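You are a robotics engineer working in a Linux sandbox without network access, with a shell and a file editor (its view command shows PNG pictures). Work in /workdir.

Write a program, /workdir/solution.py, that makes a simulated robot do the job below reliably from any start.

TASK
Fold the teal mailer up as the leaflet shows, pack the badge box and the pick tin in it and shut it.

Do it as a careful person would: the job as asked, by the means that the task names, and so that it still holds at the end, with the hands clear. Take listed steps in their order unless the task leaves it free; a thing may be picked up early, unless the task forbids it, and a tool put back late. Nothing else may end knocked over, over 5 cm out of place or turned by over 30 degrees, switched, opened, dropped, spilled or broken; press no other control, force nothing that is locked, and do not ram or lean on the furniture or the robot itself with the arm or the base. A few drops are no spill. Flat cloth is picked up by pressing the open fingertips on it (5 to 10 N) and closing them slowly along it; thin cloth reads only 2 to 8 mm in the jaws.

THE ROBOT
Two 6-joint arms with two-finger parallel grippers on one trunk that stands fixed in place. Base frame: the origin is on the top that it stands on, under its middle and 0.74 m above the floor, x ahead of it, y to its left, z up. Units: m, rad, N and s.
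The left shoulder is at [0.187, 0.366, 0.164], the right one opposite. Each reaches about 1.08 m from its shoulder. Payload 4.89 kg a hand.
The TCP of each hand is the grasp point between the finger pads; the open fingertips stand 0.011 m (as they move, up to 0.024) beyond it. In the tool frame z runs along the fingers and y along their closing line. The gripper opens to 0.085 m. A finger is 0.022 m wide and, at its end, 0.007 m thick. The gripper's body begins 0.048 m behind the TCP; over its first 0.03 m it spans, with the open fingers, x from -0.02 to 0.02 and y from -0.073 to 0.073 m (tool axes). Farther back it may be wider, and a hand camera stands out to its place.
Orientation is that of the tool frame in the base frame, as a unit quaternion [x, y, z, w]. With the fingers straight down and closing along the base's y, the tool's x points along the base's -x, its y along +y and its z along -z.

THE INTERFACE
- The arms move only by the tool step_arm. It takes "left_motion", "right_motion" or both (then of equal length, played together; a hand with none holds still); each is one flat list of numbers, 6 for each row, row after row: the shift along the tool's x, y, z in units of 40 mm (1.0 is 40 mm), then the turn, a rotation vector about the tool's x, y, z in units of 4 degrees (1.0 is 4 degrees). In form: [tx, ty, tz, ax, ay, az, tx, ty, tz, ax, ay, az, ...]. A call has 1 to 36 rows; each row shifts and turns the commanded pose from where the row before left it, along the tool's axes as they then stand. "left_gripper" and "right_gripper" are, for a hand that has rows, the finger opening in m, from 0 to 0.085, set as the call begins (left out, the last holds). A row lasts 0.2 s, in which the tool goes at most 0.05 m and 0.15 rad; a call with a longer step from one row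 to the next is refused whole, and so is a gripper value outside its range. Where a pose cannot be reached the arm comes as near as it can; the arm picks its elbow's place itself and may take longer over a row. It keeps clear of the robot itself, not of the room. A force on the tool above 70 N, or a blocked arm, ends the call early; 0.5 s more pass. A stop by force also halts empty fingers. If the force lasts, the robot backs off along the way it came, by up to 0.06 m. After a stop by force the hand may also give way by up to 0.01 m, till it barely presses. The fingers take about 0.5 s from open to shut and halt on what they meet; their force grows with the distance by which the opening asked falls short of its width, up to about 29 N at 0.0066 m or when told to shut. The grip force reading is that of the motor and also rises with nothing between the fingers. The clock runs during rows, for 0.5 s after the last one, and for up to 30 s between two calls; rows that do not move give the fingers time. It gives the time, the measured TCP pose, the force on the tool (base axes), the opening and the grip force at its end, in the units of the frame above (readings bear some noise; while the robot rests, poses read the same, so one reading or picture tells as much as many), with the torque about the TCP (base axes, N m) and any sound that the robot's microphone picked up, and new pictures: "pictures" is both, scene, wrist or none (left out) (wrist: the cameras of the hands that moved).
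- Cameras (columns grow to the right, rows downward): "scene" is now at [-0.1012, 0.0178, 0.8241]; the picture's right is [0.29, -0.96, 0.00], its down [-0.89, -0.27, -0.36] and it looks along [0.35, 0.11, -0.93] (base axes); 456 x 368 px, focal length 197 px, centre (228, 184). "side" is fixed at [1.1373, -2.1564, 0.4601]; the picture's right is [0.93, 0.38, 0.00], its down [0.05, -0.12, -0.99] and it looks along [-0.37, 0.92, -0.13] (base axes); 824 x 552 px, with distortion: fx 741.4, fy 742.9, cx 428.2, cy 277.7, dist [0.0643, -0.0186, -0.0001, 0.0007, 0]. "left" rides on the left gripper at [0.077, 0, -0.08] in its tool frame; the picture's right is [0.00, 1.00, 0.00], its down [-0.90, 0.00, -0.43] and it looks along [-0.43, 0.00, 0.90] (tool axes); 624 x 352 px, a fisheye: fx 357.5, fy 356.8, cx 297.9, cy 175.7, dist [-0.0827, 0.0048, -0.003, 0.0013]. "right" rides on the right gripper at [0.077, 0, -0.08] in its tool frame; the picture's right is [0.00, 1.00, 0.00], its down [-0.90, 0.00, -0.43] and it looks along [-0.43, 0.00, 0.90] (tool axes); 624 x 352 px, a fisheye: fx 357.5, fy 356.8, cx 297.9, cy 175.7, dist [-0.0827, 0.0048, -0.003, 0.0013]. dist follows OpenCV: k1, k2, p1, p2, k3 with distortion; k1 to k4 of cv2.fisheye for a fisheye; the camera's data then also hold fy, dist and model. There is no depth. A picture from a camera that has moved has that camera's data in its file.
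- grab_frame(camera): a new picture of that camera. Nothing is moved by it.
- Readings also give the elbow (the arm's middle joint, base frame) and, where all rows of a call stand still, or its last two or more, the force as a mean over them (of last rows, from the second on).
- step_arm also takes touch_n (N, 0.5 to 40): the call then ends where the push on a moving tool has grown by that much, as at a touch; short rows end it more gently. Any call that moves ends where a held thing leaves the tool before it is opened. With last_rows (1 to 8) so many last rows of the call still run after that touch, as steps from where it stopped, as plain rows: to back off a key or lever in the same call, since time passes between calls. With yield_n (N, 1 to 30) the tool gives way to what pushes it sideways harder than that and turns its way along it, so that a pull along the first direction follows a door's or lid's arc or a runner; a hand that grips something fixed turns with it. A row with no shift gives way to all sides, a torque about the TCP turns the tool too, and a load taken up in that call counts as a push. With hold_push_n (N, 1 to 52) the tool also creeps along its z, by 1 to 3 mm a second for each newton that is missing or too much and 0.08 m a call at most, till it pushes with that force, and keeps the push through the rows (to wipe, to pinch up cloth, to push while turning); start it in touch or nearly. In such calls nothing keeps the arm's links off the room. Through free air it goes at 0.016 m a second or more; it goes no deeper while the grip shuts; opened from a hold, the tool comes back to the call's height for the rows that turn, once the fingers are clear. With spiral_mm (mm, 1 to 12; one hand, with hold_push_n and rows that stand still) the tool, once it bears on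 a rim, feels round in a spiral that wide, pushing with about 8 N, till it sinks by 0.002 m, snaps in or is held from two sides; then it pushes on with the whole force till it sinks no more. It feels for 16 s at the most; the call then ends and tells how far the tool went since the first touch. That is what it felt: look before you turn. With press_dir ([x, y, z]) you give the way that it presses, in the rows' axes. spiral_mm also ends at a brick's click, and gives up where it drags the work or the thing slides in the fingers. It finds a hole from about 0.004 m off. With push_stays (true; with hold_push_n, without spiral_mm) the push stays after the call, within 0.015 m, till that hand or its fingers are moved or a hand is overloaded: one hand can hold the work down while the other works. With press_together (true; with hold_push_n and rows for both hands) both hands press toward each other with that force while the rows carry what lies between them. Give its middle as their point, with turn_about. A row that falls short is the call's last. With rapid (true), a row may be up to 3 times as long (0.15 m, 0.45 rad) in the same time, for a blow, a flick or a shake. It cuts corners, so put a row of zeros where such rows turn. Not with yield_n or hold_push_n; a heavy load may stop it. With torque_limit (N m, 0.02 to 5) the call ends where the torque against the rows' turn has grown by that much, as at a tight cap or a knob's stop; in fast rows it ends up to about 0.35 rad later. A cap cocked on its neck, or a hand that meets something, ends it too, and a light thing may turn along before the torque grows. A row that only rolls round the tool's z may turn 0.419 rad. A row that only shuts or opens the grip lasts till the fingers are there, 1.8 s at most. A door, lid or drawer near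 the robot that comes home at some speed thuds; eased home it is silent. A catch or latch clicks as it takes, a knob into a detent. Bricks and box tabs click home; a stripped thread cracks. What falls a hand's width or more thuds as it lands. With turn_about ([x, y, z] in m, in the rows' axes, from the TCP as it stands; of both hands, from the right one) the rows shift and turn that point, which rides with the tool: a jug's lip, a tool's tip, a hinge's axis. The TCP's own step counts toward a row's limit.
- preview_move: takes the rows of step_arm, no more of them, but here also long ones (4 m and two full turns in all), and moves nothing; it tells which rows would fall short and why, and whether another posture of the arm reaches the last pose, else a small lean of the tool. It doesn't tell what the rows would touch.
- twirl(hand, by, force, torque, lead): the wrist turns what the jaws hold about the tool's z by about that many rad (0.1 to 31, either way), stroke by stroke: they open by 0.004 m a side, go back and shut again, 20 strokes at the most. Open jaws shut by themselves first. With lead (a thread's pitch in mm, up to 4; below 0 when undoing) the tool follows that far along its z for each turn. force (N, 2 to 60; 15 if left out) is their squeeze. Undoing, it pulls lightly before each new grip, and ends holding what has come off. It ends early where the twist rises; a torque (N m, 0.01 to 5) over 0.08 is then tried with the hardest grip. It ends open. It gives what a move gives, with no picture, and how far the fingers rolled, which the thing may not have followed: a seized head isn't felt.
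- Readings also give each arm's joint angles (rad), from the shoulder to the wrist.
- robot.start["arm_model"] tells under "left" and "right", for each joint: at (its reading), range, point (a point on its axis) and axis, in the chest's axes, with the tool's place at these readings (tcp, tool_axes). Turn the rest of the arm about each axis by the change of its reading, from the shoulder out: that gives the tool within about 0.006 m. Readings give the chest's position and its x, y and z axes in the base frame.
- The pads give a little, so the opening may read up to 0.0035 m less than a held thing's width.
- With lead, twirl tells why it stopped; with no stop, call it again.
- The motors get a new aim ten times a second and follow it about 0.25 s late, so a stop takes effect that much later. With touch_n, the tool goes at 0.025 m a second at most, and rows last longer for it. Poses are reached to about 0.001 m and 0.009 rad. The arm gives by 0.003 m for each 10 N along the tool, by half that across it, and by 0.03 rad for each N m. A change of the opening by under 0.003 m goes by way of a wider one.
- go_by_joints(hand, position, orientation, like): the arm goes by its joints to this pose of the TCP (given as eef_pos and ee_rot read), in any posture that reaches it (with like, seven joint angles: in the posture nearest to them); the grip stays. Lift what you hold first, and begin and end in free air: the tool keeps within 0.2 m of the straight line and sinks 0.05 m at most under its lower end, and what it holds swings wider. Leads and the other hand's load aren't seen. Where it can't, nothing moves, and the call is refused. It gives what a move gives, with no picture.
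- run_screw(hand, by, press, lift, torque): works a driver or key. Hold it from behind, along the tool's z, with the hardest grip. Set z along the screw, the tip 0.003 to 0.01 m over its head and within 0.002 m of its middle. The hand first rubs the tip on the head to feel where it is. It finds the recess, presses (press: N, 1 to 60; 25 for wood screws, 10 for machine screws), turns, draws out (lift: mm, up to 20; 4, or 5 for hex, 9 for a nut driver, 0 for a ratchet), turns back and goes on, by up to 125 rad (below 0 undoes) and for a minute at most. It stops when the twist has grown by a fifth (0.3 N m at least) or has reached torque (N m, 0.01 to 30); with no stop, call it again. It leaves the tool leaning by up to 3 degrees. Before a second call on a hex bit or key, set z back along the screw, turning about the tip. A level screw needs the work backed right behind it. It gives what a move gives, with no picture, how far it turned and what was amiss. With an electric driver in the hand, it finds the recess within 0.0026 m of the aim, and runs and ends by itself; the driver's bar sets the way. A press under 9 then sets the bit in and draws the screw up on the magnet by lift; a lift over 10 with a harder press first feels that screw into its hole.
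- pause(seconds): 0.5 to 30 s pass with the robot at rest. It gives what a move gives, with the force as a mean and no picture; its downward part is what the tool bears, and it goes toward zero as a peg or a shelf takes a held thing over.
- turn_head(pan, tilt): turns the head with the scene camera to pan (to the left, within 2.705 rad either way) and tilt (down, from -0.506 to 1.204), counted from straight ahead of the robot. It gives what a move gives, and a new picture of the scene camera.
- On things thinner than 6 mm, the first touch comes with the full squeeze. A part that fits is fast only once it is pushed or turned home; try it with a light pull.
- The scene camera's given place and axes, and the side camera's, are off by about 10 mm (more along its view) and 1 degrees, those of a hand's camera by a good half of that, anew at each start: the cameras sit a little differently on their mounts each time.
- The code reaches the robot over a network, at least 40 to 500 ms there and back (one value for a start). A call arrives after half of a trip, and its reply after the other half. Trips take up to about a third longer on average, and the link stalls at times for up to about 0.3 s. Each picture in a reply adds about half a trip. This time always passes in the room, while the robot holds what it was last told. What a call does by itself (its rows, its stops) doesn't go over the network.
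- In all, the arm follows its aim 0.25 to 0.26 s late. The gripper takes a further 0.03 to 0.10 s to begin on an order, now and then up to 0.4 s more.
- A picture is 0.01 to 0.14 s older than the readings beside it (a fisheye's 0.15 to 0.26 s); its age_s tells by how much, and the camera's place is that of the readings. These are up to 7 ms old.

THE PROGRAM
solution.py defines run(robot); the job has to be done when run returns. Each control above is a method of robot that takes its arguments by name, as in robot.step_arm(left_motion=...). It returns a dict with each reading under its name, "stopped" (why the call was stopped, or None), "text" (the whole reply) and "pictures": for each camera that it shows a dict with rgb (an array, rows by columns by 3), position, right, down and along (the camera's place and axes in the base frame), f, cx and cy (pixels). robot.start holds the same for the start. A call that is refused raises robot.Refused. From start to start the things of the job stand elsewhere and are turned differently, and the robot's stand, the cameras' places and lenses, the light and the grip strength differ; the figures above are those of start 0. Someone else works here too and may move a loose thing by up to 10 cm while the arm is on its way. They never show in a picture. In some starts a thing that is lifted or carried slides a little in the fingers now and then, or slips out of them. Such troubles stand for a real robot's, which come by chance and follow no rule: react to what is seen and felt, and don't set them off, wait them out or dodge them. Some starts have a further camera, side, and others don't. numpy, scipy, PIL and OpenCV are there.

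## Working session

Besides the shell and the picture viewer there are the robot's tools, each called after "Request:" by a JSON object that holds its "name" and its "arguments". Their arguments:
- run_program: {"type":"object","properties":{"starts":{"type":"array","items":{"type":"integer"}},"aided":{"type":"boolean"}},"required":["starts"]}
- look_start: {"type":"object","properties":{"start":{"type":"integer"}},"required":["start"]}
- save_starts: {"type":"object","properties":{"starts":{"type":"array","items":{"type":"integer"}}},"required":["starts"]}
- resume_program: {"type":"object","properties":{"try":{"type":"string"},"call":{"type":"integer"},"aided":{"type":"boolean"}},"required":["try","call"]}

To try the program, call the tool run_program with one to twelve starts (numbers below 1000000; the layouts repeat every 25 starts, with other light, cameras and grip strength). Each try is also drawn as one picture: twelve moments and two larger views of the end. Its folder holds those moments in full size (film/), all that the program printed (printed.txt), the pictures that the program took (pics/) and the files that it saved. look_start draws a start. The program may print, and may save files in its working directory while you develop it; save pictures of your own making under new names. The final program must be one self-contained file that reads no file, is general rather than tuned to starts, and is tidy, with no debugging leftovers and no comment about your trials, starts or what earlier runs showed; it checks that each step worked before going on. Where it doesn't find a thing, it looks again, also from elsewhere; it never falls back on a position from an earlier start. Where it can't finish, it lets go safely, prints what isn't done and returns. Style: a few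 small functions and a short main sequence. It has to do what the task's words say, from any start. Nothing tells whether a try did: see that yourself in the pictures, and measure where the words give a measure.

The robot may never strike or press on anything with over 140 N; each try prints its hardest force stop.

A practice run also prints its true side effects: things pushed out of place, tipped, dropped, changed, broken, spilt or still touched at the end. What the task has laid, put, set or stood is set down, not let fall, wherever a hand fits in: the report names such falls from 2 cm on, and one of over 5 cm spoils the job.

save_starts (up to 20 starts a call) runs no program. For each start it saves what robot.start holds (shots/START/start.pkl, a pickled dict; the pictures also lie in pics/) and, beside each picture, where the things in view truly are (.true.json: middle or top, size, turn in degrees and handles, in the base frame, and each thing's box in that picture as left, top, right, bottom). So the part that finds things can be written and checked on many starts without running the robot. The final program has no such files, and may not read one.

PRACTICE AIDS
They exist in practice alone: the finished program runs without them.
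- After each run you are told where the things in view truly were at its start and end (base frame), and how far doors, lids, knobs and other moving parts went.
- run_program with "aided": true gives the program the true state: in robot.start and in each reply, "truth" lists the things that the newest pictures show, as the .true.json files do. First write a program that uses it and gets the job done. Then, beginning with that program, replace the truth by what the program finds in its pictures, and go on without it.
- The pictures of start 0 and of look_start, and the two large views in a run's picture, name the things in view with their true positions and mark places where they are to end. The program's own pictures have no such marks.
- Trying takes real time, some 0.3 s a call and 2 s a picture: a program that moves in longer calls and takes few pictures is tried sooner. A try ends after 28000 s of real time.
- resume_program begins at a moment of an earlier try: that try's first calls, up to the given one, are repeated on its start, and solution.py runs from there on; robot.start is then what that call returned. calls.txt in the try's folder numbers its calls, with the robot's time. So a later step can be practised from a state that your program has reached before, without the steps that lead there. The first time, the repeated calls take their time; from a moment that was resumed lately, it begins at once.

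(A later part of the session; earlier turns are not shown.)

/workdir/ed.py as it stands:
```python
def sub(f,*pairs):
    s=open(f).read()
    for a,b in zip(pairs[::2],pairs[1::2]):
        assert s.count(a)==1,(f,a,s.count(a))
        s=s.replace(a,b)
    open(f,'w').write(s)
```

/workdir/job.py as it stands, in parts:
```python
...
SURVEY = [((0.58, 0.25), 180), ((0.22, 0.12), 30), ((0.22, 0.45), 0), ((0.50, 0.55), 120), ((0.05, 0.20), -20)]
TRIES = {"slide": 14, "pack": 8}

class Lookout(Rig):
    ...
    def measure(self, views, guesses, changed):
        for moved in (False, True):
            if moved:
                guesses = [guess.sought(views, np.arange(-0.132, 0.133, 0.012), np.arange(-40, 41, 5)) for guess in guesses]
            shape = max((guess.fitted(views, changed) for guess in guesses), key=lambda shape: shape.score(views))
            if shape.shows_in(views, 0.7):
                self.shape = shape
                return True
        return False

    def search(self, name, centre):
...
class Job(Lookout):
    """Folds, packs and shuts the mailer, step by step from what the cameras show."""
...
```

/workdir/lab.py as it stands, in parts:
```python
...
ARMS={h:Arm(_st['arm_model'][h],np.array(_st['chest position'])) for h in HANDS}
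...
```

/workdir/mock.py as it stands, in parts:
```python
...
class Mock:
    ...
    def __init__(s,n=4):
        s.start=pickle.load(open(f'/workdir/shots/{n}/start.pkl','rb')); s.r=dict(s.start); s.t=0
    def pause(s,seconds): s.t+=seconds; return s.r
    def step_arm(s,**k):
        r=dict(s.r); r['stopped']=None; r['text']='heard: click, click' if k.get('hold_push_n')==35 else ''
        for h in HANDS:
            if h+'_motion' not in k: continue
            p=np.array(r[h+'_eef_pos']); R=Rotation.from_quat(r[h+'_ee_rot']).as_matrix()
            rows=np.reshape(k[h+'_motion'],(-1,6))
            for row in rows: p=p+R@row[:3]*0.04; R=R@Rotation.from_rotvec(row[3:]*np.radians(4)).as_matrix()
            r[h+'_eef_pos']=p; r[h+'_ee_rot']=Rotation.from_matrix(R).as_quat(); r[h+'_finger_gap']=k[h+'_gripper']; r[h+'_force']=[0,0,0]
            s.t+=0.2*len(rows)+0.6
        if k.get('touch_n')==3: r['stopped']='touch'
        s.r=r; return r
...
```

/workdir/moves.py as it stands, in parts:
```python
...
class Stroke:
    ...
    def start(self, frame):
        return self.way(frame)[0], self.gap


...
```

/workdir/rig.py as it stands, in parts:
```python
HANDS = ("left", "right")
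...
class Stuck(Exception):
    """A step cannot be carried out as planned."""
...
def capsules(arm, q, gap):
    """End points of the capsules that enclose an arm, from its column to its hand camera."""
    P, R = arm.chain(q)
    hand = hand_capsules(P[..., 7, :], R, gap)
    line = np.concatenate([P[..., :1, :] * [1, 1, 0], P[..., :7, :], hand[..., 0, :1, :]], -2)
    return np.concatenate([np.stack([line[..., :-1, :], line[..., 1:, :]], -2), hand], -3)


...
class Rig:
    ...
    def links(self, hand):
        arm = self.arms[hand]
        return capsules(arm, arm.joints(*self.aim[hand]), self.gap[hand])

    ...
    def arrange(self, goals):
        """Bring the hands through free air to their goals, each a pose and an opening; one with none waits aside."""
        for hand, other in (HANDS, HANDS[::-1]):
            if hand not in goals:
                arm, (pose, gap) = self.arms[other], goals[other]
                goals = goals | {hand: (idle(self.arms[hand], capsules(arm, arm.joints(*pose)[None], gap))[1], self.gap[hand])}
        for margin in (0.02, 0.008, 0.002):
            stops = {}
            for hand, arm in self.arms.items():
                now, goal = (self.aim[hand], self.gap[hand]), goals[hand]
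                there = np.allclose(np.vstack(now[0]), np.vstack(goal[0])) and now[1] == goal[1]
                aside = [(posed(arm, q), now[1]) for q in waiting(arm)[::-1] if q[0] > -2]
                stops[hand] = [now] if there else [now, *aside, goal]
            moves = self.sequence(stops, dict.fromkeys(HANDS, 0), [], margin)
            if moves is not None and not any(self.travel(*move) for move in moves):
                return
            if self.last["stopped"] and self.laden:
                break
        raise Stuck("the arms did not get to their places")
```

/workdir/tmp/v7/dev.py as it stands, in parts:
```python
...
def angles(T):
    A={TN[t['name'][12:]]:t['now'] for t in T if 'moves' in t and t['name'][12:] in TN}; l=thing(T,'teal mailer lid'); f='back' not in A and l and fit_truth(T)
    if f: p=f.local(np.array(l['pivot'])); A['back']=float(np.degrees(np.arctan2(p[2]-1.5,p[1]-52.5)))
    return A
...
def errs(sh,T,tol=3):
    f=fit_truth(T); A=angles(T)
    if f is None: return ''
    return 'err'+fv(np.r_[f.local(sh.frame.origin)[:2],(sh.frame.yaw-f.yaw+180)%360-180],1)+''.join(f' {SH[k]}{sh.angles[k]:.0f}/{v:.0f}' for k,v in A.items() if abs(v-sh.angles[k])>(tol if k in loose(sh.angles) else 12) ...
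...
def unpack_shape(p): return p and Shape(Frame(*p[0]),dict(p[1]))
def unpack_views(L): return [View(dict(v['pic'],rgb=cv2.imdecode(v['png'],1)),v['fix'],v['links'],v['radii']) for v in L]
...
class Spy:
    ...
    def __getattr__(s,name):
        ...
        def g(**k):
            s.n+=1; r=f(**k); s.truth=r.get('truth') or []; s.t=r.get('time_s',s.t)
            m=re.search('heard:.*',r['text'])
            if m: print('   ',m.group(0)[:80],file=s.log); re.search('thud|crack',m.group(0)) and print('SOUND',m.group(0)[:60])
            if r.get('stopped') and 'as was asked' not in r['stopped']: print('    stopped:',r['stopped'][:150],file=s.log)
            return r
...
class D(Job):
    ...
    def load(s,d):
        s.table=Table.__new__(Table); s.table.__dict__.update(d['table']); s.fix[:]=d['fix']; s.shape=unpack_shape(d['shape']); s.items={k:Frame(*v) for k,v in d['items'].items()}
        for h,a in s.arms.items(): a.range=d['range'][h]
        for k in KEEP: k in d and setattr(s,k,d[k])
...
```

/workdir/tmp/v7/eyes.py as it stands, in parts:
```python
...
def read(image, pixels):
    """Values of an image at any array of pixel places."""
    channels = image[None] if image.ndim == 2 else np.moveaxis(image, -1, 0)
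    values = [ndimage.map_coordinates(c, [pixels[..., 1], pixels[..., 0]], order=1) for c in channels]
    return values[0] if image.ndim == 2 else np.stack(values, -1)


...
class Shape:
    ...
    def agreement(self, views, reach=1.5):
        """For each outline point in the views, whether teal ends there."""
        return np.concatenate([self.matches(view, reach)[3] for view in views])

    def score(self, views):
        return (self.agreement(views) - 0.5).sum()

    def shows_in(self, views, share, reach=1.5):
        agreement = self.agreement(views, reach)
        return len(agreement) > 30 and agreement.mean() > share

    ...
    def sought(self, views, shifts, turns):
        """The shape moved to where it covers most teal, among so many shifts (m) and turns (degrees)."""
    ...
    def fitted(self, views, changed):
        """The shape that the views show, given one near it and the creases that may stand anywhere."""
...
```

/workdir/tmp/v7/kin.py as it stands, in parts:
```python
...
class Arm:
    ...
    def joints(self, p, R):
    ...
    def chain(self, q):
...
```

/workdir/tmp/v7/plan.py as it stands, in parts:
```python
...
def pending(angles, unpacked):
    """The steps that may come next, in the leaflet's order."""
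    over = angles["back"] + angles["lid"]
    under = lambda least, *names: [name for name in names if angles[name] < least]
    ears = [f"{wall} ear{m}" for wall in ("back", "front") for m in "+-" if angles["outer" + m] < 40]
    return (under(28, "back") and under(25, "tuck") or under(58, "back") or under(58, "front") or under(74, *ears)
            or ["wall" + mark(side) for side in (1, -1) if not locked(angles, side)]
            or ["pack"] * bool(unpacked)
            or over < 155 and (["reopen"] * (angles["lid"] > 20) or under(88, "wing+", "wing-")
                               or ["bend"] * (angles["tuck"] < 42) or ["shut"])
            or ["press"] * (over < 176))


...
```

```bash
cd /workdir && cat ed.py && grep -h -o "\(->\|NOFIT\) [0-9]*%" runs/082_*/printed.txt | sed 's/.* //; s/%//' | sort -n | uniq -c | awk '{printf "%s:%s ", $2,$1}'; echo; grep -n "NOFIT" runs/082_*/printed.txt | cut -c1-420
```

```text
def sub(f,*pairs):
    s=open(f).read()
    for a,b in zip(pairs[::2],pairs[1::2]):
        assert s.count(a)==1,(f,a,s.count(a))
        s=s.replace(a,b)
    open(f,'w').write(s)
0:1 1:2 2:2 3:1 66:1 68:1 69:1 70:1 74:2 75:1 76:1 77:1 78:1 79:1 80:2 82:2 83:2 84:5 85:15 86:11 87:19 88:13 89:10 90:14 91:8 92:11 93:19 94:16 95:23 96:23 97:22 98:18 99:5 
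runs/082_start1024/printed.txt:18:530 ? badge l (0.231 -0.361 155) to box [the arms did not get to their places] NOFIT 0% () err(28.7 -51.4 -3.2) tuck13/47 lid1/51 F85/91 w+0/-4 B86/83 NOFIT 2% () err(29.0 -51.3 -3.1) lid1/51 w+0/-4 F85/91 NOFIT 1% () err(28.9 -51.4 -3.1) lid1/51 F85/91 tuck13/47 w+0/-4 packed 0 badge(-255 71 9 64 0) pick (420 8 8 32 0)
runs/082_start205/printed.txt:6:146 ? r44 NOFIT 66% () err(-0.7 0.1 -0.1) o-0/-4 F0/4 tuck45/1 w-0/-11 w+0/-8 NOFIT 68% () err(-0.7 0.2 -0.1) tuck45/1 w+0/-8 lid0/69 F0/4 B10/5 o-0/-4 NOFIT 69% () err(-0.7 0.2 -0.1) w-0/-11 tuck45/1 F0/4 o-0/-4 lid0/69 B10/5
runs/082_start920/printed.txt:22:567 ? r19 NOFIT 3% (0 0 0) err(89.7 22.1 -122.1) eF-81/84 o-86/-2 t-41/8 i-66/45 NOFIT 1% (0 0 0) err(89.6 10.1 -122.0) eF-81/84 o-86/-2 i-66/45 t-41/8 B84/166 NOFIT 2% (0 0 0) err(89.6 10.1 -122.0) eF-81/84 o-86/-2 i-66/45 B84/166
```

```bash
cd /workdir && export OMP_NUM_THREADS=1 OPENBLAS_NUM_THREADS=1 && cat > tmp/ed2.py <<'EOF'
from ed import sub
sub('job.py',
'''        for moved in (False, True):
            if moved:
                guesses = [guess.sought(views, np.arange(-0.132, 0.133, 0.012), np.arange(-40, 41, 5)) for guess in guesses]
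            shape = max((guess.fitted(views, changed) for guess in guesses), key=lambda shape: shape.score(views))
            if shape.shows_in(views, 0.7):
                self.shape = shape
                return True
        return False
''',
'''        """Fit guesses to the views; if they fit badly, allow that the mailer was moved, then that its lid was bent."""
        best = None
        for moved, creases in ((False, changed), (True, changed), (True, list(dict.fromkeys([*changed, "back", "lid", "tuck"])))):
            starts = [guess.sought(views, *ASTRAY) if moved else guess for guess in guesses]
            shape = max((start.fitted(views, creases) for start in starts), key=lambda shape: shape.score(views))
            if best is None or shape.score(views) > best.score(views) + 10:
                best = shape
            if best.shows_in(views, 0.78):
                break
        if best.shows_in(views, 0.65):
            self.shape = best
        return self.shape is best
''',
'''TRIES = {''','''ASTRAY = np.arange(-0.132, 0.133, 0.012), np.arange(-40, 41, 5)
TRIES = {''')
sub('plan.py',
'''            or ["pack"] * bool(unpacked)
            or over < 155 and (["reopen"] * (angles["lid"] > 20) or under(88, "wing+", "wing-")
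                               or ["bend"] * (angles["tuck"] < 42) or ["shut"])
''',
'''            or ["reopen"] * (angles["lid"] > 20 and over < 155) or ["pack"] * bool(unpacked)
            or over < 155 and (under(88, "wing+", "wing-") or ["bend"] * (angles["tuck"] < 42) or ["shut"])
''')
EOF
cp job.py tmp/job_before_ed2.py; python -c "import sys; sys.path.insert(0,'.'); exec(open('tmp/ed2.py').read())"
cat > tmp/m1.py <<'EOF'
exec(open('/workdir/dev.py').read())
import sys
class L: measure=Job.measure
for f in sorted(sum((glob.glob(a) for a in sys.argv[2:]),[])):
    d=pickle.load(open(f,'rb')); V=unpack_views(d['views']); G=[unpack_shape(g) for g in d['guesses']]; old=unpack_shape(d['shape'])
    a=old.agreement(V); 
    if len(a) and a.mean()>float(sys.argv[1]): continue
    l=L(); l.shape=G[-1]; t=time.process_time(); ok=l.measure(V,G,d['changed'])
    print(f[5:],d['changed'],'old %.0f%%'%(100*a.mean()),errs(old,d['truth']),'| new',ok,'%.0f%%'%(100*l.shape.agreement(V).mean()),errs(l.shape,d['truth']),'%.0fs'%(time.process_time()-t),flush=True)
EOF
python tmp/m1.py 0.785 'runs/082_*/v*look.pkl' 'runs/081_*/v*look.pkl'
```

```text
081_start2/v0560_17look.pkl ['lid', 'tuck'] old 77% err(0.9 2.2 0.3) | new True 77% err(0.9 2.2 0.3) 9s
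081_start2/v0588_20look.pkl ['lid', 'tuck'] old 78% err(0.4 2.4 0.3) tuck72/67 | new True 78% err(0.4 2.4 0.3) tuck72/67 3s
081_start2/v0627_25look.pkl [] old 77% err(0.9 2.1 -0.2) w-101/97 | new True 77% err(0.9 2.1 -0.2) w-101/97 6s
081_start2/v0677_30look.pkl ['lid', 'tuck'] old 77% err(0.3 2.2 0.2) w-101/97 | new True 77% err(0.3 2.2 0.2) w-101/97 9s
081_start2/v0682_31look.pkl [] old 77% err(0.7 2.3 0.2) | new True 77% err(0.7 2.3 0.2) 6s
081_start2/v0706_33look.pkl ['lid', 'tuck'] old 78% err(1.0 2.0 0.1) | new True 78% err(1.0 2.0 0.1) 3s
081_start2/v0711_34look.pkl ['lid', 'tuck'] old 75% err(1.0 2.2 -0.1) | new True 75% err(0.2 1.0 -0.3) 9s
082_start1024/v0572_37look.pkl [] old 0% err(28.7 -51.4 -3.2) tuck13/47 lid1/51 F85/91 w+0/-4 B86/83 | new False 0% err(28.7 -51.4 -3.2) tuck13/47 lid1/51 F85/91 w+0/-4 B86/83 3s
082_start1024/v0583_38look.pkl [] old 2% err(29.0 -51.3 -3.1) lid1/51 w+0/-4 F85/91 | new False 2% err(29.0 -51.3 -3.1) lid1/51 w+0/-4 F85/91 3s
082_start1024/v0600_39look.pkl [] old 1% err(28.9 -51.4 -3.1) lid1/51 F85/91 tuck13/47 w+0/-4 | new False 1% err(28.9 -51.4 -3.1) lid1/51 F85/91 tuck13/47 w+0/-4 3s
082_start205/v0131_08look.pkl ['back'] old 70% err(-1.3 0.4 -0.3) tuck45/5 o-0/-3 F0/4 w-0/-11 w+0/-9 | new True 82% err(-0.5 0.3 -0.3) tuck38/5 o-0/-3 F0/4 w-0/-11 w+0/-9 6s
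082_start205/v0146_10look.pkl ['back'] old 75% err(-0.5 0.7 0.1) F0/4 o-0/-4 tuck45/1 w+0/-8 | new True 90% err(-0.3 1.0 -0.1) F0/4 o-0/-4 tuck38/1 w+0/-8 7s
082_start205/v0165_12look.pkl [] old 66% err(-0.7 0.1 -0.1) o-0/-4 F0/4 tuck45/1 w-0/-11 w+0/-8 | new True 83% err(-0.2 0.5 -0.2) o-0/-4 F0/4 tuck33/1 w-0/-11 w+0/-8 5s
082_start205/v0171_13look.pkl [] old 68% err(-0.7 0.2 -0.1) tuck45/1 w+0/-8 lid0/69 F0/4 B10/5 o-0/-4 | new True 83% err(0.1 0.1 -0.1) tuck39/1 w+0/-8 lid44/69 F0/4 eB+-6/1 B15/5 o-0/-4 5s
082_start205/v0176_14look.pkl [] old 69% err(-0.7 0.2 -0.1) w-0/-11 tuck45/1 F0/4 o-0/-4 lid0/69 B10/5 | new True 88% err(0.3 0.8 -0.2) w-0/-11 tuck25/1 F0/4 o-0/-4 lid51/69 B10/5 5s
082_start410/v0166_10look.pkl ['front'] old 76% err(0.5 1.2 1.2) o+0/-12 | new True 76% err(0.5 1.2 1.2) o+0/-12 9s
082_start718/v0666_44look.pkl ['tuck'] old 74% err(0.4 -0.3 0.0) tuck31/35 F82/85 | new True 74% err(0.4 -0.3 0.0) tuck31/35 F82/85 8s
082_start718/v0717_48look.pkl ['tuck'] old 78% err(-0.5 -0.2 0.1) F82/85 | new True 78% err(-0.5 -0.2 0.1) F82/85 8s
082_start718/v0744_50look.pkl ['tuck'] old 74% err(0.3 -0.2 0.2) F82/85 | new True 74% err(0.3 -0.2 0.2) F82/85 9s
082_start718/v0795_54look.pkl ['tuck'] old 77% err(0.1 0.1 -0.3) F82/85 | new True 77% err(0.1 0.1 -0.3) F82/85 8s
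082_start920/v0610_42look.pkl ['outer-', 'top-', 'inner-'] old 3% err(89.7 22.1 -122.1) eF-81/84 o-86/-2 t-41/8 i-66/45 | new False 3% err(89.7 22.1 -122.1) eF-81/84 o-86/-2 t-41/8 i-66/45 16s
082_start920/v0615_43look.pkl ['outer-', 'top-', 'inner-'] old 1% err(89.6 10.1 -122.0) eF-81/84 o-86/-2 i-66/45 t-41/8 B84/166 | new False 1% err(89.6 10.1 -122.0) eF-81/84 o-86/-2 i-66/45 t-41/8 B84/166 17s
082_start920/v0620_44look.pkl ['outer-', 'top-', 'inner-'] old 2% err(89.6 10.1 -122.0) eF-81/84 o-86/-2 i-66/45 B84/166 | new False 2% err(89.6 10.1 -122.0) eF-81/84 o-86/-2 i-66/45 B84/166 16s
```

```bash
cd /workdir && export OMP_NUM_THREADS=1 OPENBLAS_NUM_THREADS=1 && cat vt.py && python vt.py 'runs/082_start205/v0131_08look.pkl' 'runs/082_start1024/v0583_38look.pkl' 2>&1 | tail -3
```

```text
exec(open('/workdir/dev.py').read())
def load(f):
    d=pickle.load(open(f,'rb')); d['V']=unpack_views(d['views']); d['S']=unpack_shape(d['shape']); return d
def draw(v,sh,k=1):
    im=(v.picture['rgb']*(0.55+0.45*v.open[...,None])).astype(np.uint8); im=cv2.resize(im,None,fx=k,fy=k)
    if sh is not None:
        n,px,out,_=sh.outline(v); c=sh.matches(v,1.5)[3]
        for p,q in zip(px,c): cv2.circle(im,tuple(np.int32((p+0.5)*k).tolist()),1,(255,255,0) if q>0.5 else (255,0,0),-1)
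    return im
def sheet(ims,cols=2,f='/workdir/tmp/s.png'):
    ims=ims+[0*ims[0]]*(-len(ims)%cols); cv2.imwrite(f,np.vstack([np.hstack(ims[i:i+cols]) for i in range(0,len(ims),cols)])[...,::-1])
if __name__=='__main__':
    import sys
    if len(sys.argv)>1:
        D_=[load(g) for f in sys.argv[1:] for g in sorted(glob.glob(f))]
        sheet([draw(v,d['S']) for d in D_ for v in d['V']])
```

View /workdir/tmp/s.png

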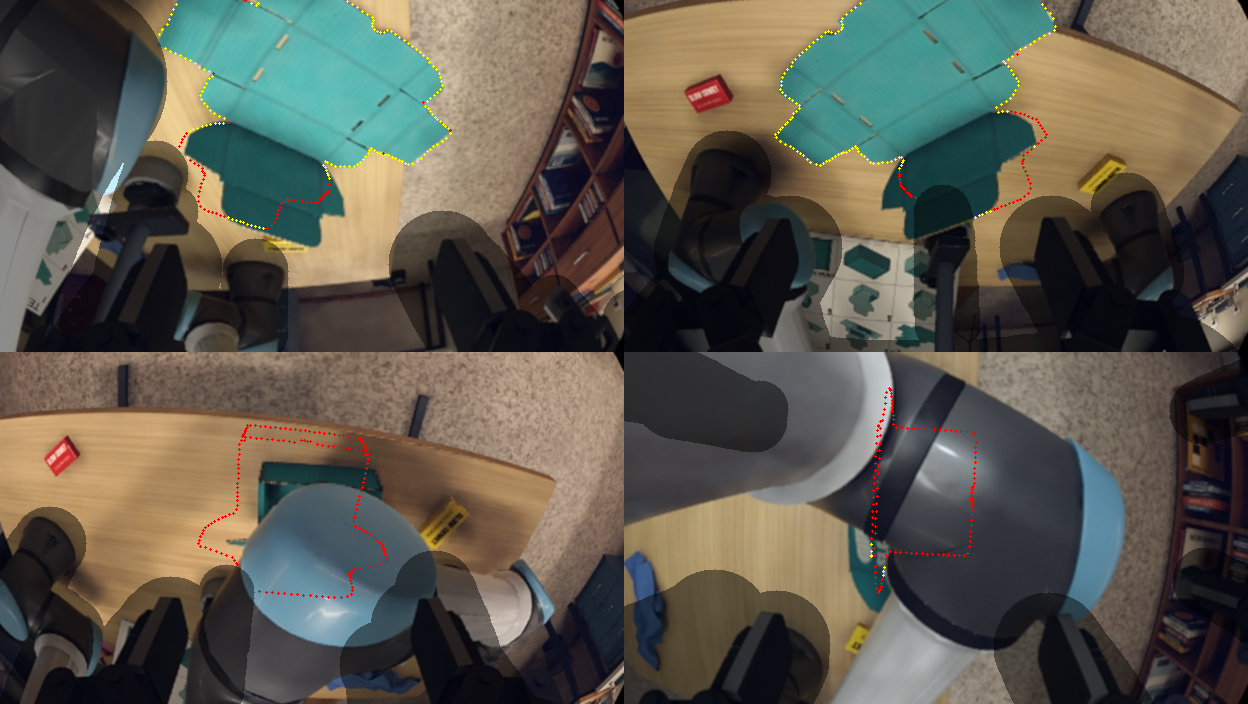

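```bash
cd /workdir && ls runs/082_start718 | grep -v "pkl" ; cat runs/082_start718/printed.txt | cut -c1-330 | tail -22
```

```text
calls.txt
film
film.png
log.txt
pics
printed.txt
solution.py
244 slide l47 -> 91% () err(0.3 -0.4 -0.1) (0.234 -0.057 -137)
261 eF+ r17 -> 91% (7) err(0.3 -0.5 -0.1) eF+=81
285 slide l53 -> 92% () err(-0.4 -0.3 -0.3) eF+79/84 (0.312 0.048 -87)
303 eB+ r5 -> 93% (23) err(-1.1 -0.4 -0.2) eF+79/66 eB+80/84 eB+=80
326 wall+ r3 -> 90% (10 9 34) err(-0.3 -0.1 -0.3) eF+80/84 F=81 B=82 eF+=80 eB+=81 o+=53 t+=43 i+=61
383 wall+ r7 -> 92% (97 2) err(-0.4 0.7 0.1) F=84 B=84 L+
429 slide r102 -> 90% () err(0.2 -0.3 -0.0) (0.315 0.049 -134)
447 wall- l23 -> 90% (91 0) err(0.3 0.7 -0.3) F82/85 F=82 B=84 L-
496 pack badge r (0.196 0.215 76) to box -> 85% () err(0.1 0.0 -0.1) F82/85 packed 1 badge(-1 -7 12 0 0) pick (467 391 8 18 0)
526 pack pick  r (0.257 -0.541 62) to (0.360 -0.600 82) [the arms did not get to their places] -> 86% () err(0.3 0.0 -0.0) F82/85 packed 1 badge(-1 -7 12 0 0) pick (482 410 8 -63 0)
565 pack pick  r (0.261 -0.582 162) to box [the pick tin has slipped out of the fingers] -> 84% () err(0.3 -0.2 -0.2) F82/85 packed 2 badge(-1 -8 12 0 0) pick (-11 -22 28 11 0)
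595 w+ r54 -> 82% (31) err(0.0 0.2 -0.1) F82/85 w+=93
616 w- l30 -> 82% (37) err(-0.1 -0.8 -0.3) F82/85 w-=95
641 bend l23 -> 74% (26) err(0.4 -0.3 0.0) tuck31/35 F82/85 tuck=31
666 bend l16 -> 79% (27) err(0.0 -0.1 0.3) F82/85 tuck=32
692 bend l18 -> 78% (27) err(-0.5 -0.2 0.1) F82/85 tuck=31
717 bend l17 -> 74% (26) err(0.3 -0.2 0.2) F82/85 tuck=32
744 bend l16 -> 80% (26) err(-0.3 -0.8 -0.0) F82/85 tuck=32
771 bend l17 -> 77% (26) err(0.1 0.1 -0.3) F82/85 tuck=35
Not done: bend and what follows.
[the step 'bend' does not succeed]
real 2426 sim 1519 calls 795
```

```bash
cd /workdir && export OMP_NUM_THREADS=1 OPENBLAS_NUM_THREADS=1 && cat > tmp/ed3.py <<'EOF'
from ed import sub
sub('rig.py',
'''        for margin in (0.02, 0.008, 0.002):
            stops = {}
''',
'''        for margin in (0.02, 0.008, 0.002):
            if any(np.linalg.norm(self.links(hand)[2, 1] - self.last[hand + "_elbow"]) > 0.15 for hand in HANDS):
                raise Stuck("an arm is not in the posture that was planned")
            stops = {}
''')
sub('mock.py',
'''r[h+'_force']=[0,0,0]''','''r[h+'_force']=[0,0,0]; r[h+'_elbow']=ARMS[h].chain(ARMS[h].joints(p,R))[0][3]''')
sub('dev.py',
'''            if r.get('stopped') and''','''            if 'short' in r['text'] or 'posture' in r['text']: print('    text:',[l for l in r['text'].split('\\n') if 'short' in l or 'posture' in l][0][:200],file=s.log)
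            if r.get('stopped') and''')
EOF
python -c "import sys; sys.path.insert(0,'.'); exec(open('tmp/ed3.py').read())"
python - <<'EOF'
exec(open('/workdir/lab.py').read())
import glob
w=0
for f in glob.glob('/workdir/runs/082_*/state*.pkl')[::3]:
    d=pickle.load(open(f,'rb'))
    for h in HANDS:
        L=capsules(ARMS[h],ARMS[h].joints(*d['aim'][h]),0)
        e=np.linalg.norm(L[2,1]-d['last'][h+'_elbow']); w=max(w,e)
        e2=np.linalg.norm(L[3,1]-d['last'][h+'_elbow'])
print(w,e,e2, L[2,1],L[3,1],d['last'][h+'_elbow'])
EOF
(python mock.py 1 18 5 11 > tmp/mk_a.txt 2>&1 &  python mock.py 1 24 20 6 > tmp/mk_b.txt 2>&1; wait); cut -c1-600 tmp/mk_a.txt tmp/mk_b.txt
```

```text
0.1645085847010042 0.124934263633129 0.009161312264394381 [-0.164 -0.468  0.547] [-0.065 -0.557  0.547] [-0.0714, -0.5515, 0.5452]
18 OK slides 4 robot 937 cpu 66 | (0.111 -0.192 -118) l22 SLIDE(0.193 -0.082 -149)<27s>, r33 tuck, l22 back, l37 front, l12 eB-, l35 eF-, l32 SLIDE(0.232 -0.041 -130), r17 eF+, l48 SLIDE(0.318 0.101 -93), r30 eB+, r16 wall+, r108 SLIDE(0.397 0.117 -149), l26 wall-, badge:r pack, pick :r(0.360 -0.610 179) pack, pick :r pack, r39 wing+, l23 wing-, l10 bend, l8 shut, l39 reopen, l10 shut,
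5 OK slides 3 robot 882 cpu 68 | (0.269 0.132 125) r23 SLIDE(0.245 0.065 58)<32s>, l27 tuck, l14 back, r41 front, l11 eB+, l19 eF+, r34 eF-, l83 SLIDE(0.245 0.074 118)<13s>, r32 eB-, r16 wall-, l107 SLIDE(0.255 0.068 88), l5 wall+, badge:l pack, pick :r pack, l30 wing+, r49 wing-, r49 bend, r31 shut, r44 reopen, r30 shut,
11 OK slides 5 robot 896 cpu 87 | (0.058 -0.150 -83) r24 SLIDE(0.188 -0.070 -139)<46s>, r40 tuck, l32 back, l36 front, l28 eB-, l34 eF-, l47 SLIDE(0.226 -0.039 -124), r18 eF+, r33 SLIDE(0.257 -0.003 -58), r14 eB+, r89 SLIDE(0.307 -0.034 -100), l16 wall-, l61 SLIDE(0.342 0.064 -89), r24 wall+, badge:r pack, pick :r pack, r43 wing+, l61 wing-, l24 bend, l31 shut, l44 reopen, l30 shut,
24 OK slides 4 robot 952 cpu 63 | (0.194 0.071 125) l49 SLIDE(0.176 0.103 173)<16s>, r26 tuck, r22 back, l15 front, r23 eB-, r16 eF-, l31 SLIDE(0.211 0.021 107), l19 eF+, l95 SLIDE(0.195 -0.021 54), l20 eB+, l16 wall+, l74 SLIDE(0.204 0.008 100)<13s>, r11 wall-, badge:l pack, pick :r pack, l29 wing+, r57 wing-, r41 bend, r31 shut, r44 reopen, r30 shut,
20 OK slides 2 robot 887 cpu 67 | (0.369 -0.093 24) r65 SLIDE(0.348 -0.105 4)<42s>, l37 tuck, l40 back, r13 front, r15 eB+, r16 eF+, l16 eF-, l48 SLIDE(0.411 -0.087 -26), r17 eB-, r14 wall+, r6 wall-, badge:l pack, pick :l pack, r54 wing+, l48 wing-, r28 bend, r10 shut, l19 reopen, r10 shut,
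6 OK slides 1 robot 816 cpu 27 | (0.266 0.124 79) l23 tuck, l18 back, r28 front, l5 eF+, r8 eF-, l86 SLIDE(0.302 0.140 64)<14s>, l23 eB+, r14 eB-, l16 wall+, r25 wall-, badge:l pack, pick :l(0.320 0.390 84) pack, pick :l pack, l42 wing+, r39 wing-, r25 bend, l27 shut, r38 reopen, l26 shut,
```

```bash
cd /workdir && export OMP_NUM_THREADS=1 OPENBLAS_NUM_THREADS=1 && python - <<'EOF'
import sys; sys.path.insert(0,'.')
from ed import sub
sub('rig.py','''self.links(hand)[2, 1] - self.last[hand + "_elbow"]) > 0.15''','''self.links(hand)[3].mean(0) - self.last[hand + "_elbow"]) > 0.2''')
exec(open('/workdir/lab.py').read())
import glob
w=[]
for f in glob.glob('/workdir/runs/082_*/state*.pkl'):
    d=pickle.load(open(f,'rb'))
    for h in HANDS:
        L=capsules(ARMS[h],ARMS[h].joints(*d['aim'][h]),0)
        w.append((np.linalg.norm(L[3].mean(0)-d['last'][h+'_elbow']),f))
print(sorted(w)[-4:])
for n in (4,19):
    st=pickle.load(open(f'/workdir/shots/{n}/start.pkl','rb')); print([k for k in st if 'elbow' in k])
EOF
cat solution.py; mkdir -p tmp/v8 && cp kin.py rig.py model.py moves.py eyes.py table.py plan.py job.py tmp/v8/
```

```text
[(np.float64(0.07159911068528865), '/workdir/runs/082_start309/state0116.pkl'), (np.float64(0.07562216843079032), '/workdir/runs/082_start718/state0429.pkl'), (np.float64(0.08258131872464375), '/workdir/runs/082_start718/state0383.pkl'), (np.float64(0.09783391357224887), '/workdir/runs/082_start920/state0138.pkl')]
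['left_elbow', 'right_elbow']
['left_elbow', 'right_elbow']
import os
os.environ.update(OMP_NUM_THREADS='1',OPENBLAS_NUM_THREADS='1')
exec(open('/workdir/dev.py').read())
def run(robot): dev_run(robot)
```

Request:
{"name": "run_program", "arguments": {"starts": [1400,1401,1507,1608,1712,1814,1915,2016,2121,2222,2323,2404], "aided": true}}

```text
start 1400: the program ran to its end; ended at 1632 s after 736 calls; force stops 0; side effects: none; picture: runs/084_start1400/film.png
truly, at the start (base frame, m): teal mailer middle [0.263, 0.006, 0.002], turned 72.0 degrees; badge box middle [0.111, -0.276, 0.009], turned 151.0 degrees; teal mailer inside top [0.259, 0.007, 0.003], turned 72.0 degrees; pick tin middle [0.192, 0.385, 0.008], turned -56.0 degrees; teal mailer right inner wall middle [0.318, 0.175, 0.002], turned to 0.0 degrees (shut 90.0, open 0.0); teal mailer right front ear middle [0.371, 0.079, 0.002], turned to -0.0 degrees (shut 90.0, open 0.0); teal mailer right wall top middle [0.308, 0.145, 0.002], turned to 0.0 degrees (shut 90.0, open 0.0); teal mailer right outer wall middle [0.298, 0.113, 0.002], turned to -0.0 degrees (shut 90.0, open 0.0)
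truly, at the end (base frame, m): teal mailer middle [0.272, 0.192, 0.002], turned 54.0 degrees; badge box middle [0.282, 0.189, 0.012], turned 54.0 degrees; teal mailer inside top [0.269, 0.194, 0.003], turned 54.0 degrees; pick tin middle [0.192, 0.385, 0.008], turned -56.0 degrees; teal mailer tuck flap middle [0.226, 0.225, 0.188], turned to 8.4 degrees (shut 90.0, open 0.0); teal mailer right lid wing middle [0.284, 0.297, 0.112], turned to 19.2 degrees (shut 90.0, open 0.0); teal mailer left lid wing middle [0.17, 0.15, 0.112], turned to 0.5 degrees (shut 90.0, open 0.0); teal mailer right wall top middle [0.319, 0.257, 0.06], turned to 94.9 degrees (shut 90.0, open 0.0); teal mailer left wall top middle [0.225, 0.127, 0.061], turned to 80.3 degrees (shut 90.0, open 0.0); teal mailer lid middle [0.224, 0.226, 0.111], turned to 3.6 degrees (shut 90.0, open 0.0); teal mailer right front ear middle [0.344, 0.239, 0.031], turned to 89.4 degrees (shut 90.0, open 0.0); teal mailer left front ear middle [0.251, 0.108, 0.031], turned to 89.4 degrees (shut 90.0, open 0.0); teal mailer right outer wall middle [0.32, 0.26, 0.031], turned to 89.5 degrees (shut 90.0, open 0.0); teal mailer right inner wall middle [0.316, 0.254, 0.031], turned to 84.6 degrees (shut 90.0, open 0.0); teal mailer left outer wall middle [0.223, 0.124, 0.031], turned to 89.6 degrees (shut 90.0, open 0.0); teal mailer left inner wall middle [0.227, 0.13, 0.033], turned to 98.9 degrees (shut 90.0, open 0.0)
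truly, parts that move: teal mailer right inner wall turns from 90 (shut) to 0 (open) degrees: 0 at the start, 0 to 116.8 on the way, 84.6 at the end; teal mailer right front ear turns from 90 (shut) to 0 (open) degrees: -0 at the start, -27.8 to 160.7 on the way, 89.4 at the end; teal mailer right wall top turns from 90 (shut) to 0 (open) degrees: 0 at the start, -3.4 to 95.4 on the way, 94.9 at the end; teal mailer right outer wall turns from 90 (shut) to 0 (open) degrees: -0 at the start, -0.3 to 90.8 on the way, 89.5 at the end; teal mailer front wall turns from 90 (shut) to 0 (open) degrees: -0 at the start, -0 to 148.7 on the way, 85.3 at the end; teal mailer right back ear turns from 90 (shut) to 0 (open) degrees: 0 at the start, -26.4 to 151.8 on the way, 89.4 at the end; teal mailer back wall turns from 90 (shut) to 0 (open) degrees: -0 at the start, -0.5 to 147.7 on the way, 85.3 at the end; teal mailer left front ear turns from 90 (shut) to 0 (open) degrees: -0 at the start, -27.8 to 161.7 on the way, 89.4 at the end
w+0/55 lid1/4 eF-=82
247 slide l98 -> 86% () err(-1.8 0.4 0.1) w+0/55 tuck13/9 lid1/4 (0.302 0.126 72)
264 slide l92 -> 87% () err(-1.6 0.3 0.5) w+0/55 tuck13/9 lid1/4 (0.296 0.145 74)
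279 eB- r26 -> 85% (20) err(-0.7 0.4 0.2) tuck14/9 w+0/55 lid1/5 eF-82/86 eB-=69
302 eB- r17 -> 85% (23) err(-0.6 0.1 0.2) tuck15/9 w+0/55 lid1/5 eF-82/68 eB-78/81 eB-=78
324 wall+ l16 -> 84% (14 2 34) err(-1.7 0.5 0.1) tuck14/10 w+0/19 eF-82/68 lid1/6 B85/81 F=83 B=85 eF+=83 eB+=76 o+=48 t+=41 i+=66
381 wall+ l16 -> 87% (96 3) err(-1.7 0.6 0.1) tuck14/10 w+0/19 eF-81/68 lid1/6 B87/83 F=82 B=87 L+
417 wall- r37 [the right hand slid off the card] -> 89% (31 5 54) err(-0.7 0.7 0.4) tuck15/10 lid1/6 w+0/19 eF-81/71 i-6/11 F=83 B=87 eF-=81 eB-=76 o-=5 t-=6 i-=6
466 slide l42 -> 86% () err(-1.6 0.1 0.4) tuck13/9 w+0/19 lid1/6 eF-80/71 i-6/11 B88/85 (0.272 0.188 55)
484 wall- r21 -> 89% (100 0) err(-1.6 -0.1 -0.3) tuck12/9 w+0/19 lid1/6 B88/85 F=85 B=88 L-
SOUND heard: thud
527 pack badge r (0.117 -0.269 150) to (0.200 -0.180 79) [the badge box has slipped out of the fingers] -> 88% () err(-1.7 -0.3 -0.4) tuck13/9 w+0/19 lid1/6 B88/85 packed 0 badge(-341 -151 9 23 0) pick (112 180 8 69 0)
564 pack badge l (0.201 -0.178 78) to box -> 83% () err(-1.7 -0.3 -0.3) w+0/19 packed 1 badge(5 -10 12 -0 0) pick (111 178 8 70 0)
594 pack pick  r (0.192 0.377 125) to (0.100 0.230 17) [the right hand stopped: fell short] -> 83% () err(-1.6 -0.4 -0.3) w+0/19 packed 1 badge(5 -10 12 -0 0) pick (111 178 8 70 0)
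620 pack pick  r (0.191 0.383 124) to (0.100 0.230 12) [the right hand stopped: fell short] -> 83% () err(-1.7 -0.3 -0.3) w+0/19 packed 1 badge(5 -10 12 -0 0) pick (111 178 8 70 0)
643 pack pick  r (0.191 0.384 124) to (0.070 0.200 131) [the right hand stopped: fell short] -> 83% () err(-1.7 -0.5 -0.3) w+0/19 packed 1 badge(5 -10 12 -0 0) pick (111 178 8 70 0)
665 pack pick  r (0.191 0.384 124) to (0.090 0.230 174) [the right hand stopped: fell short] -> 83% () err(-1.6 -0.4 -0.3) w+0/19 packed 1 badge(5 -10 12 -0 0) pick (111 178 8 70 0)
687 pack pick  r (0.191 0.384 124) to (0.110 0.230 153) [the right hand stopped: fell short] -> 83% () err(-1.6 -0.3 -0.3) w+0/19 packed 1 badge(5 -10 12 -0 0) pick (111 178 8 70 0)
708 pack pick  r (0.191 0.384 124) to (0.090 0.200 40) [the right hand stopped: fell short] -> 84% () err(-1.5 -0.2 -0.3) w+0/19 packed 1 badge(5 -10 12 -0 0) pick (111 178 8 70 0)
Not done: pack and what follows.
[the step 'pack' does not succeed]
real 2320 sim 1632 calls 736

start 1401: the program ran to its end; ended at 1438 s after 663 calls; force stops 1, the hardest at 70 N; side effects: none; picture: runs/084_start1401/film.png
truly, at the start (base frame, m): teal mailer middle [0.214, 0.048, 0.002], turned 105.0 degrees; badge box middle [0.108, -0.251, 0.009], turned 53.0 degrees; teal mailer inside top [0.21, 0.047, 0.003], turned 105.0 degrees; pick tin middle [0.208, 0.393, 0.008], turned -4.0 degrees; teal mailer left front ear middle [0.319, -0.029, 0.002], turned to -0.0 degrees (shut 90.0, open 0.0); teal mailer left inner wall middle [0.261, -0.123, 0.002], turned to 0.0 degrees (shut 90.0, open 0.0); teal mailer left wall top middle [0.253, -0.092, 0.002], turned to 0.0 degrees (shut 90.0, open 0.0); teal mailer front wall middle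 [0.292, 0.07, 0.002], turned to 0.0 degrees (shut 90.0, open 0.0); teal mailer left outer wall middle [0.244, -0.06, 0.002], turned to -0.0 degrees (shut 90.0, open 0.0)
truly, at the end (base frame, m): teal mailer middle [0.298, 0.104, 0.002], turned 86.0 degrees; badge box middle [0.304, 0.105, 0.012], turned 85.0 degrees; teal mailer inside top [0.294, 0.104, 0.003], turned 86.0 degrees; pick tin middle [0.304, 0.102, 0.028], turned 86.0 degrees; teal mailer right wall top middle [0.304, 0.184, 0.06], turned to 93.6 degrees (shut 90.0, open 0.0); teal mailer left wall top middle [0.292, 0.024, 0.06], turned to 92.4 degrees (shut 90.0, open 0.0); teal mailer right front ear middle [0.335, 0.181, 0.031], turned to 89.4 degrees (shut 90.0, open 0.0); teal mailer left front ear middle [0.324, 0.022, 0.031], turned to 89.4 degrees (shut 90.0, open 0.0); teal mailer right lid wing middle [0.3, 0.173, 0.037], turned to 98.0 degrees (shut 90.0, open 0.0); teal mailer left lid wing middle [0.29, 0.034, 0.037], turned to 95.7 degrees (shut 90.0, open 0.0); teal mailer right outer wall middle [0.304, 0.187, 0.031], turned to 89.5 degrees (shut 90.0, open 0.0); teal mailer left outer wall middle [0.292, 0.02, 0.031], turned to 89.5 degrees (shut 90.0, open 0.0); teal mailer right inner wall middle [0.303, 0.18, 0.031], turned to 85.7 degrees (shut 90.0, open 0.0); teal mailer left inner wall middle [0.292, 0.028, 0.031], turned to 86.9 degrees (shut 90.0, open 0.0); teal mailer front wall middle [0.352, 0.1, 0.031], turned to 85.6 degrees (shut 90.0, open 0.0); teal mailer lid middle [0.296, 0.104, 0.058], turned to 93.0 degrees (shut 90.0, open 0.0)
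truly, parts that move: teal mailer left front ear turns from 90 (shut) to 0 (open) degrees: -0 at the start, -27.6 to 163.3 on the way, 89.4 at the end; teal mailer left inner wall turns from 90 (shut) to 0 (open) degrees: 0 at the start, 0 to 109.6 on the way, 86.9 at the end; teal mailer left wall top turns from 90 (shut) to 0 (open) degrees: 0 at the start, -0.8 to 94 on the way, 92.4 at the end; teal mailer front wall turns from 90 (shut) to 0 (open) degrees: 0 at the start, -0.4 to 148.3 on the way, 85.6 at the end; teal mailer left outer wall turns from 90 (shut) to 0 (open) degrees: -0 at the start, -0.5 to 90.4 on the way, 89.5 at the end; teal mailer back wall turns from 90 (shut) to 0 (open) degrees: -0 at the start, -0.2 to 148.8 on the way, 89.5 at the end; teal mailer left back ear turns from 90 (shut) to 0 (open) degrees: 0 at the start, -28.5 to 158.4 on the way, 89.4 at the end; teal mailer right outer wall turns from 90 (shut) to 0 (open) degrees: -0 at the start, -0.2 to 90.4 on the way, 89.5 at the end
survey 10 (0.210 0.057 105) err(10.0 1.6 -0.2) leaflet (-0.232 0.235 88) badge(0.117 -0.244 53) pick (0.220 0.392 -180) pan (-170 170) (-170 170) | cal 8 err(0.1 -0.5 -0.3) (98 97 98 98 99 97 97 98)
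55 slide r60 -> 98% () err(0.8 -0.2 -0.2) (0.261 0.070 60)
78 tuck l26 -> 98% (60) err(-0.2 -0.1 -0.1) tuck=45
113 B l23 -> 98% (0) err(0.7 -0.6 -0.3) B=86 tuck=14 eB+=-13 eB-=-14
143 F r41 -> 97% (91) err(1.1 0.0 -0.2) eF--8/-11 F=85 eF+=-9 eF-=-8
182 eB+ l26 -> 86% (23) err(0.7 -0.2 -0.3) eB+=78
205 eF+ l17 -> 96% (9) err(0.8 -0.0 -0.3) eF+=82
227 eF- r34 -> 95% (6) err(1.1 -0.3 -0.2) eF-82/86 eF-=82
249 slide l98 -> 96% () err(1.0 0.2 -0.2) eF-82/86 (0.302 0.129 74)
266 slide l91 -> 96% () err(1.1 -0.5 -0.3) eF-82/86 eF+82/85 (0.281 0.132 72)
283 eB- r8 [the right hand stopped: stopped in row 4 (left hand): the force on the tool passed its limit at 70 N (the read] -> 92% (7) err(1.1 -0.2 -0.1) eF-81/86 eB-109/83 eB-=109
305 slide l79 -> 91% () err(0.7 -0.2 -0.1) eF+82/85 eF-82/86 eB-109/83 (0.300 0.100 87)
321 wall+ l7 -> 90% (96 2) err(0.9 0.3 0.2) eF-81/86 eB-109/83 F=84 B=84 L+
382 wall- r40 -> 95% (101 0) err(0.9 -0.0 -0.3) F=85 B=85 L-
432 pack badge l (0.107 -0.251 52) to box -> 87% () err(1.2 0.1 -0.2) packed 1 badge(1 -6 12 -0 0) pick (285 110 8 90 0)
467 pack pick  r (0.211 0.389 -180) to (0.070 0.220 157) -> 87% () err(1.3 0.1 -0.2) packed 1 badge(1 -6 12 -0 0) pick (104 234 8 71 0)
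502 pack pick  r (0.074 0.222 157) to box [the pick tin has slipped out of the fingers] -> 86% () err(1.1 0.2 -0.2) packed 1 badge(1 -6 12 -0 0) pick (83 294 8 71 0)
526 pack pick  r (0.014 0.205 157) to box -> 87% () err(1.1 0.2 -0.2) packed 2 badge(1 -6 12 -0 0) pick (-2 -7 28 -0 0)
566 w+ l23 -> 86% (30) err(0.7 0.4 -0.3) w+=98
587 w- r74 -> 86% (36) err(0.6 0.3 -0.6) w-=95
610 bend r51 -> 86% (56) err(0.6 0.0 -0.3) tuck=58
634 shut r31 -> 92% (43 0) err(0.8 0.1 -0.2) lid=91 tuck=88
The mailer is folded, packed and shut.
real 2265 sim 1437 calls 663

start 1507: the program ran to its end; ended at 415 s after 153 calls; force stops 0; side effects: mailer on the floor; picture: runs/084_start1507/film.png
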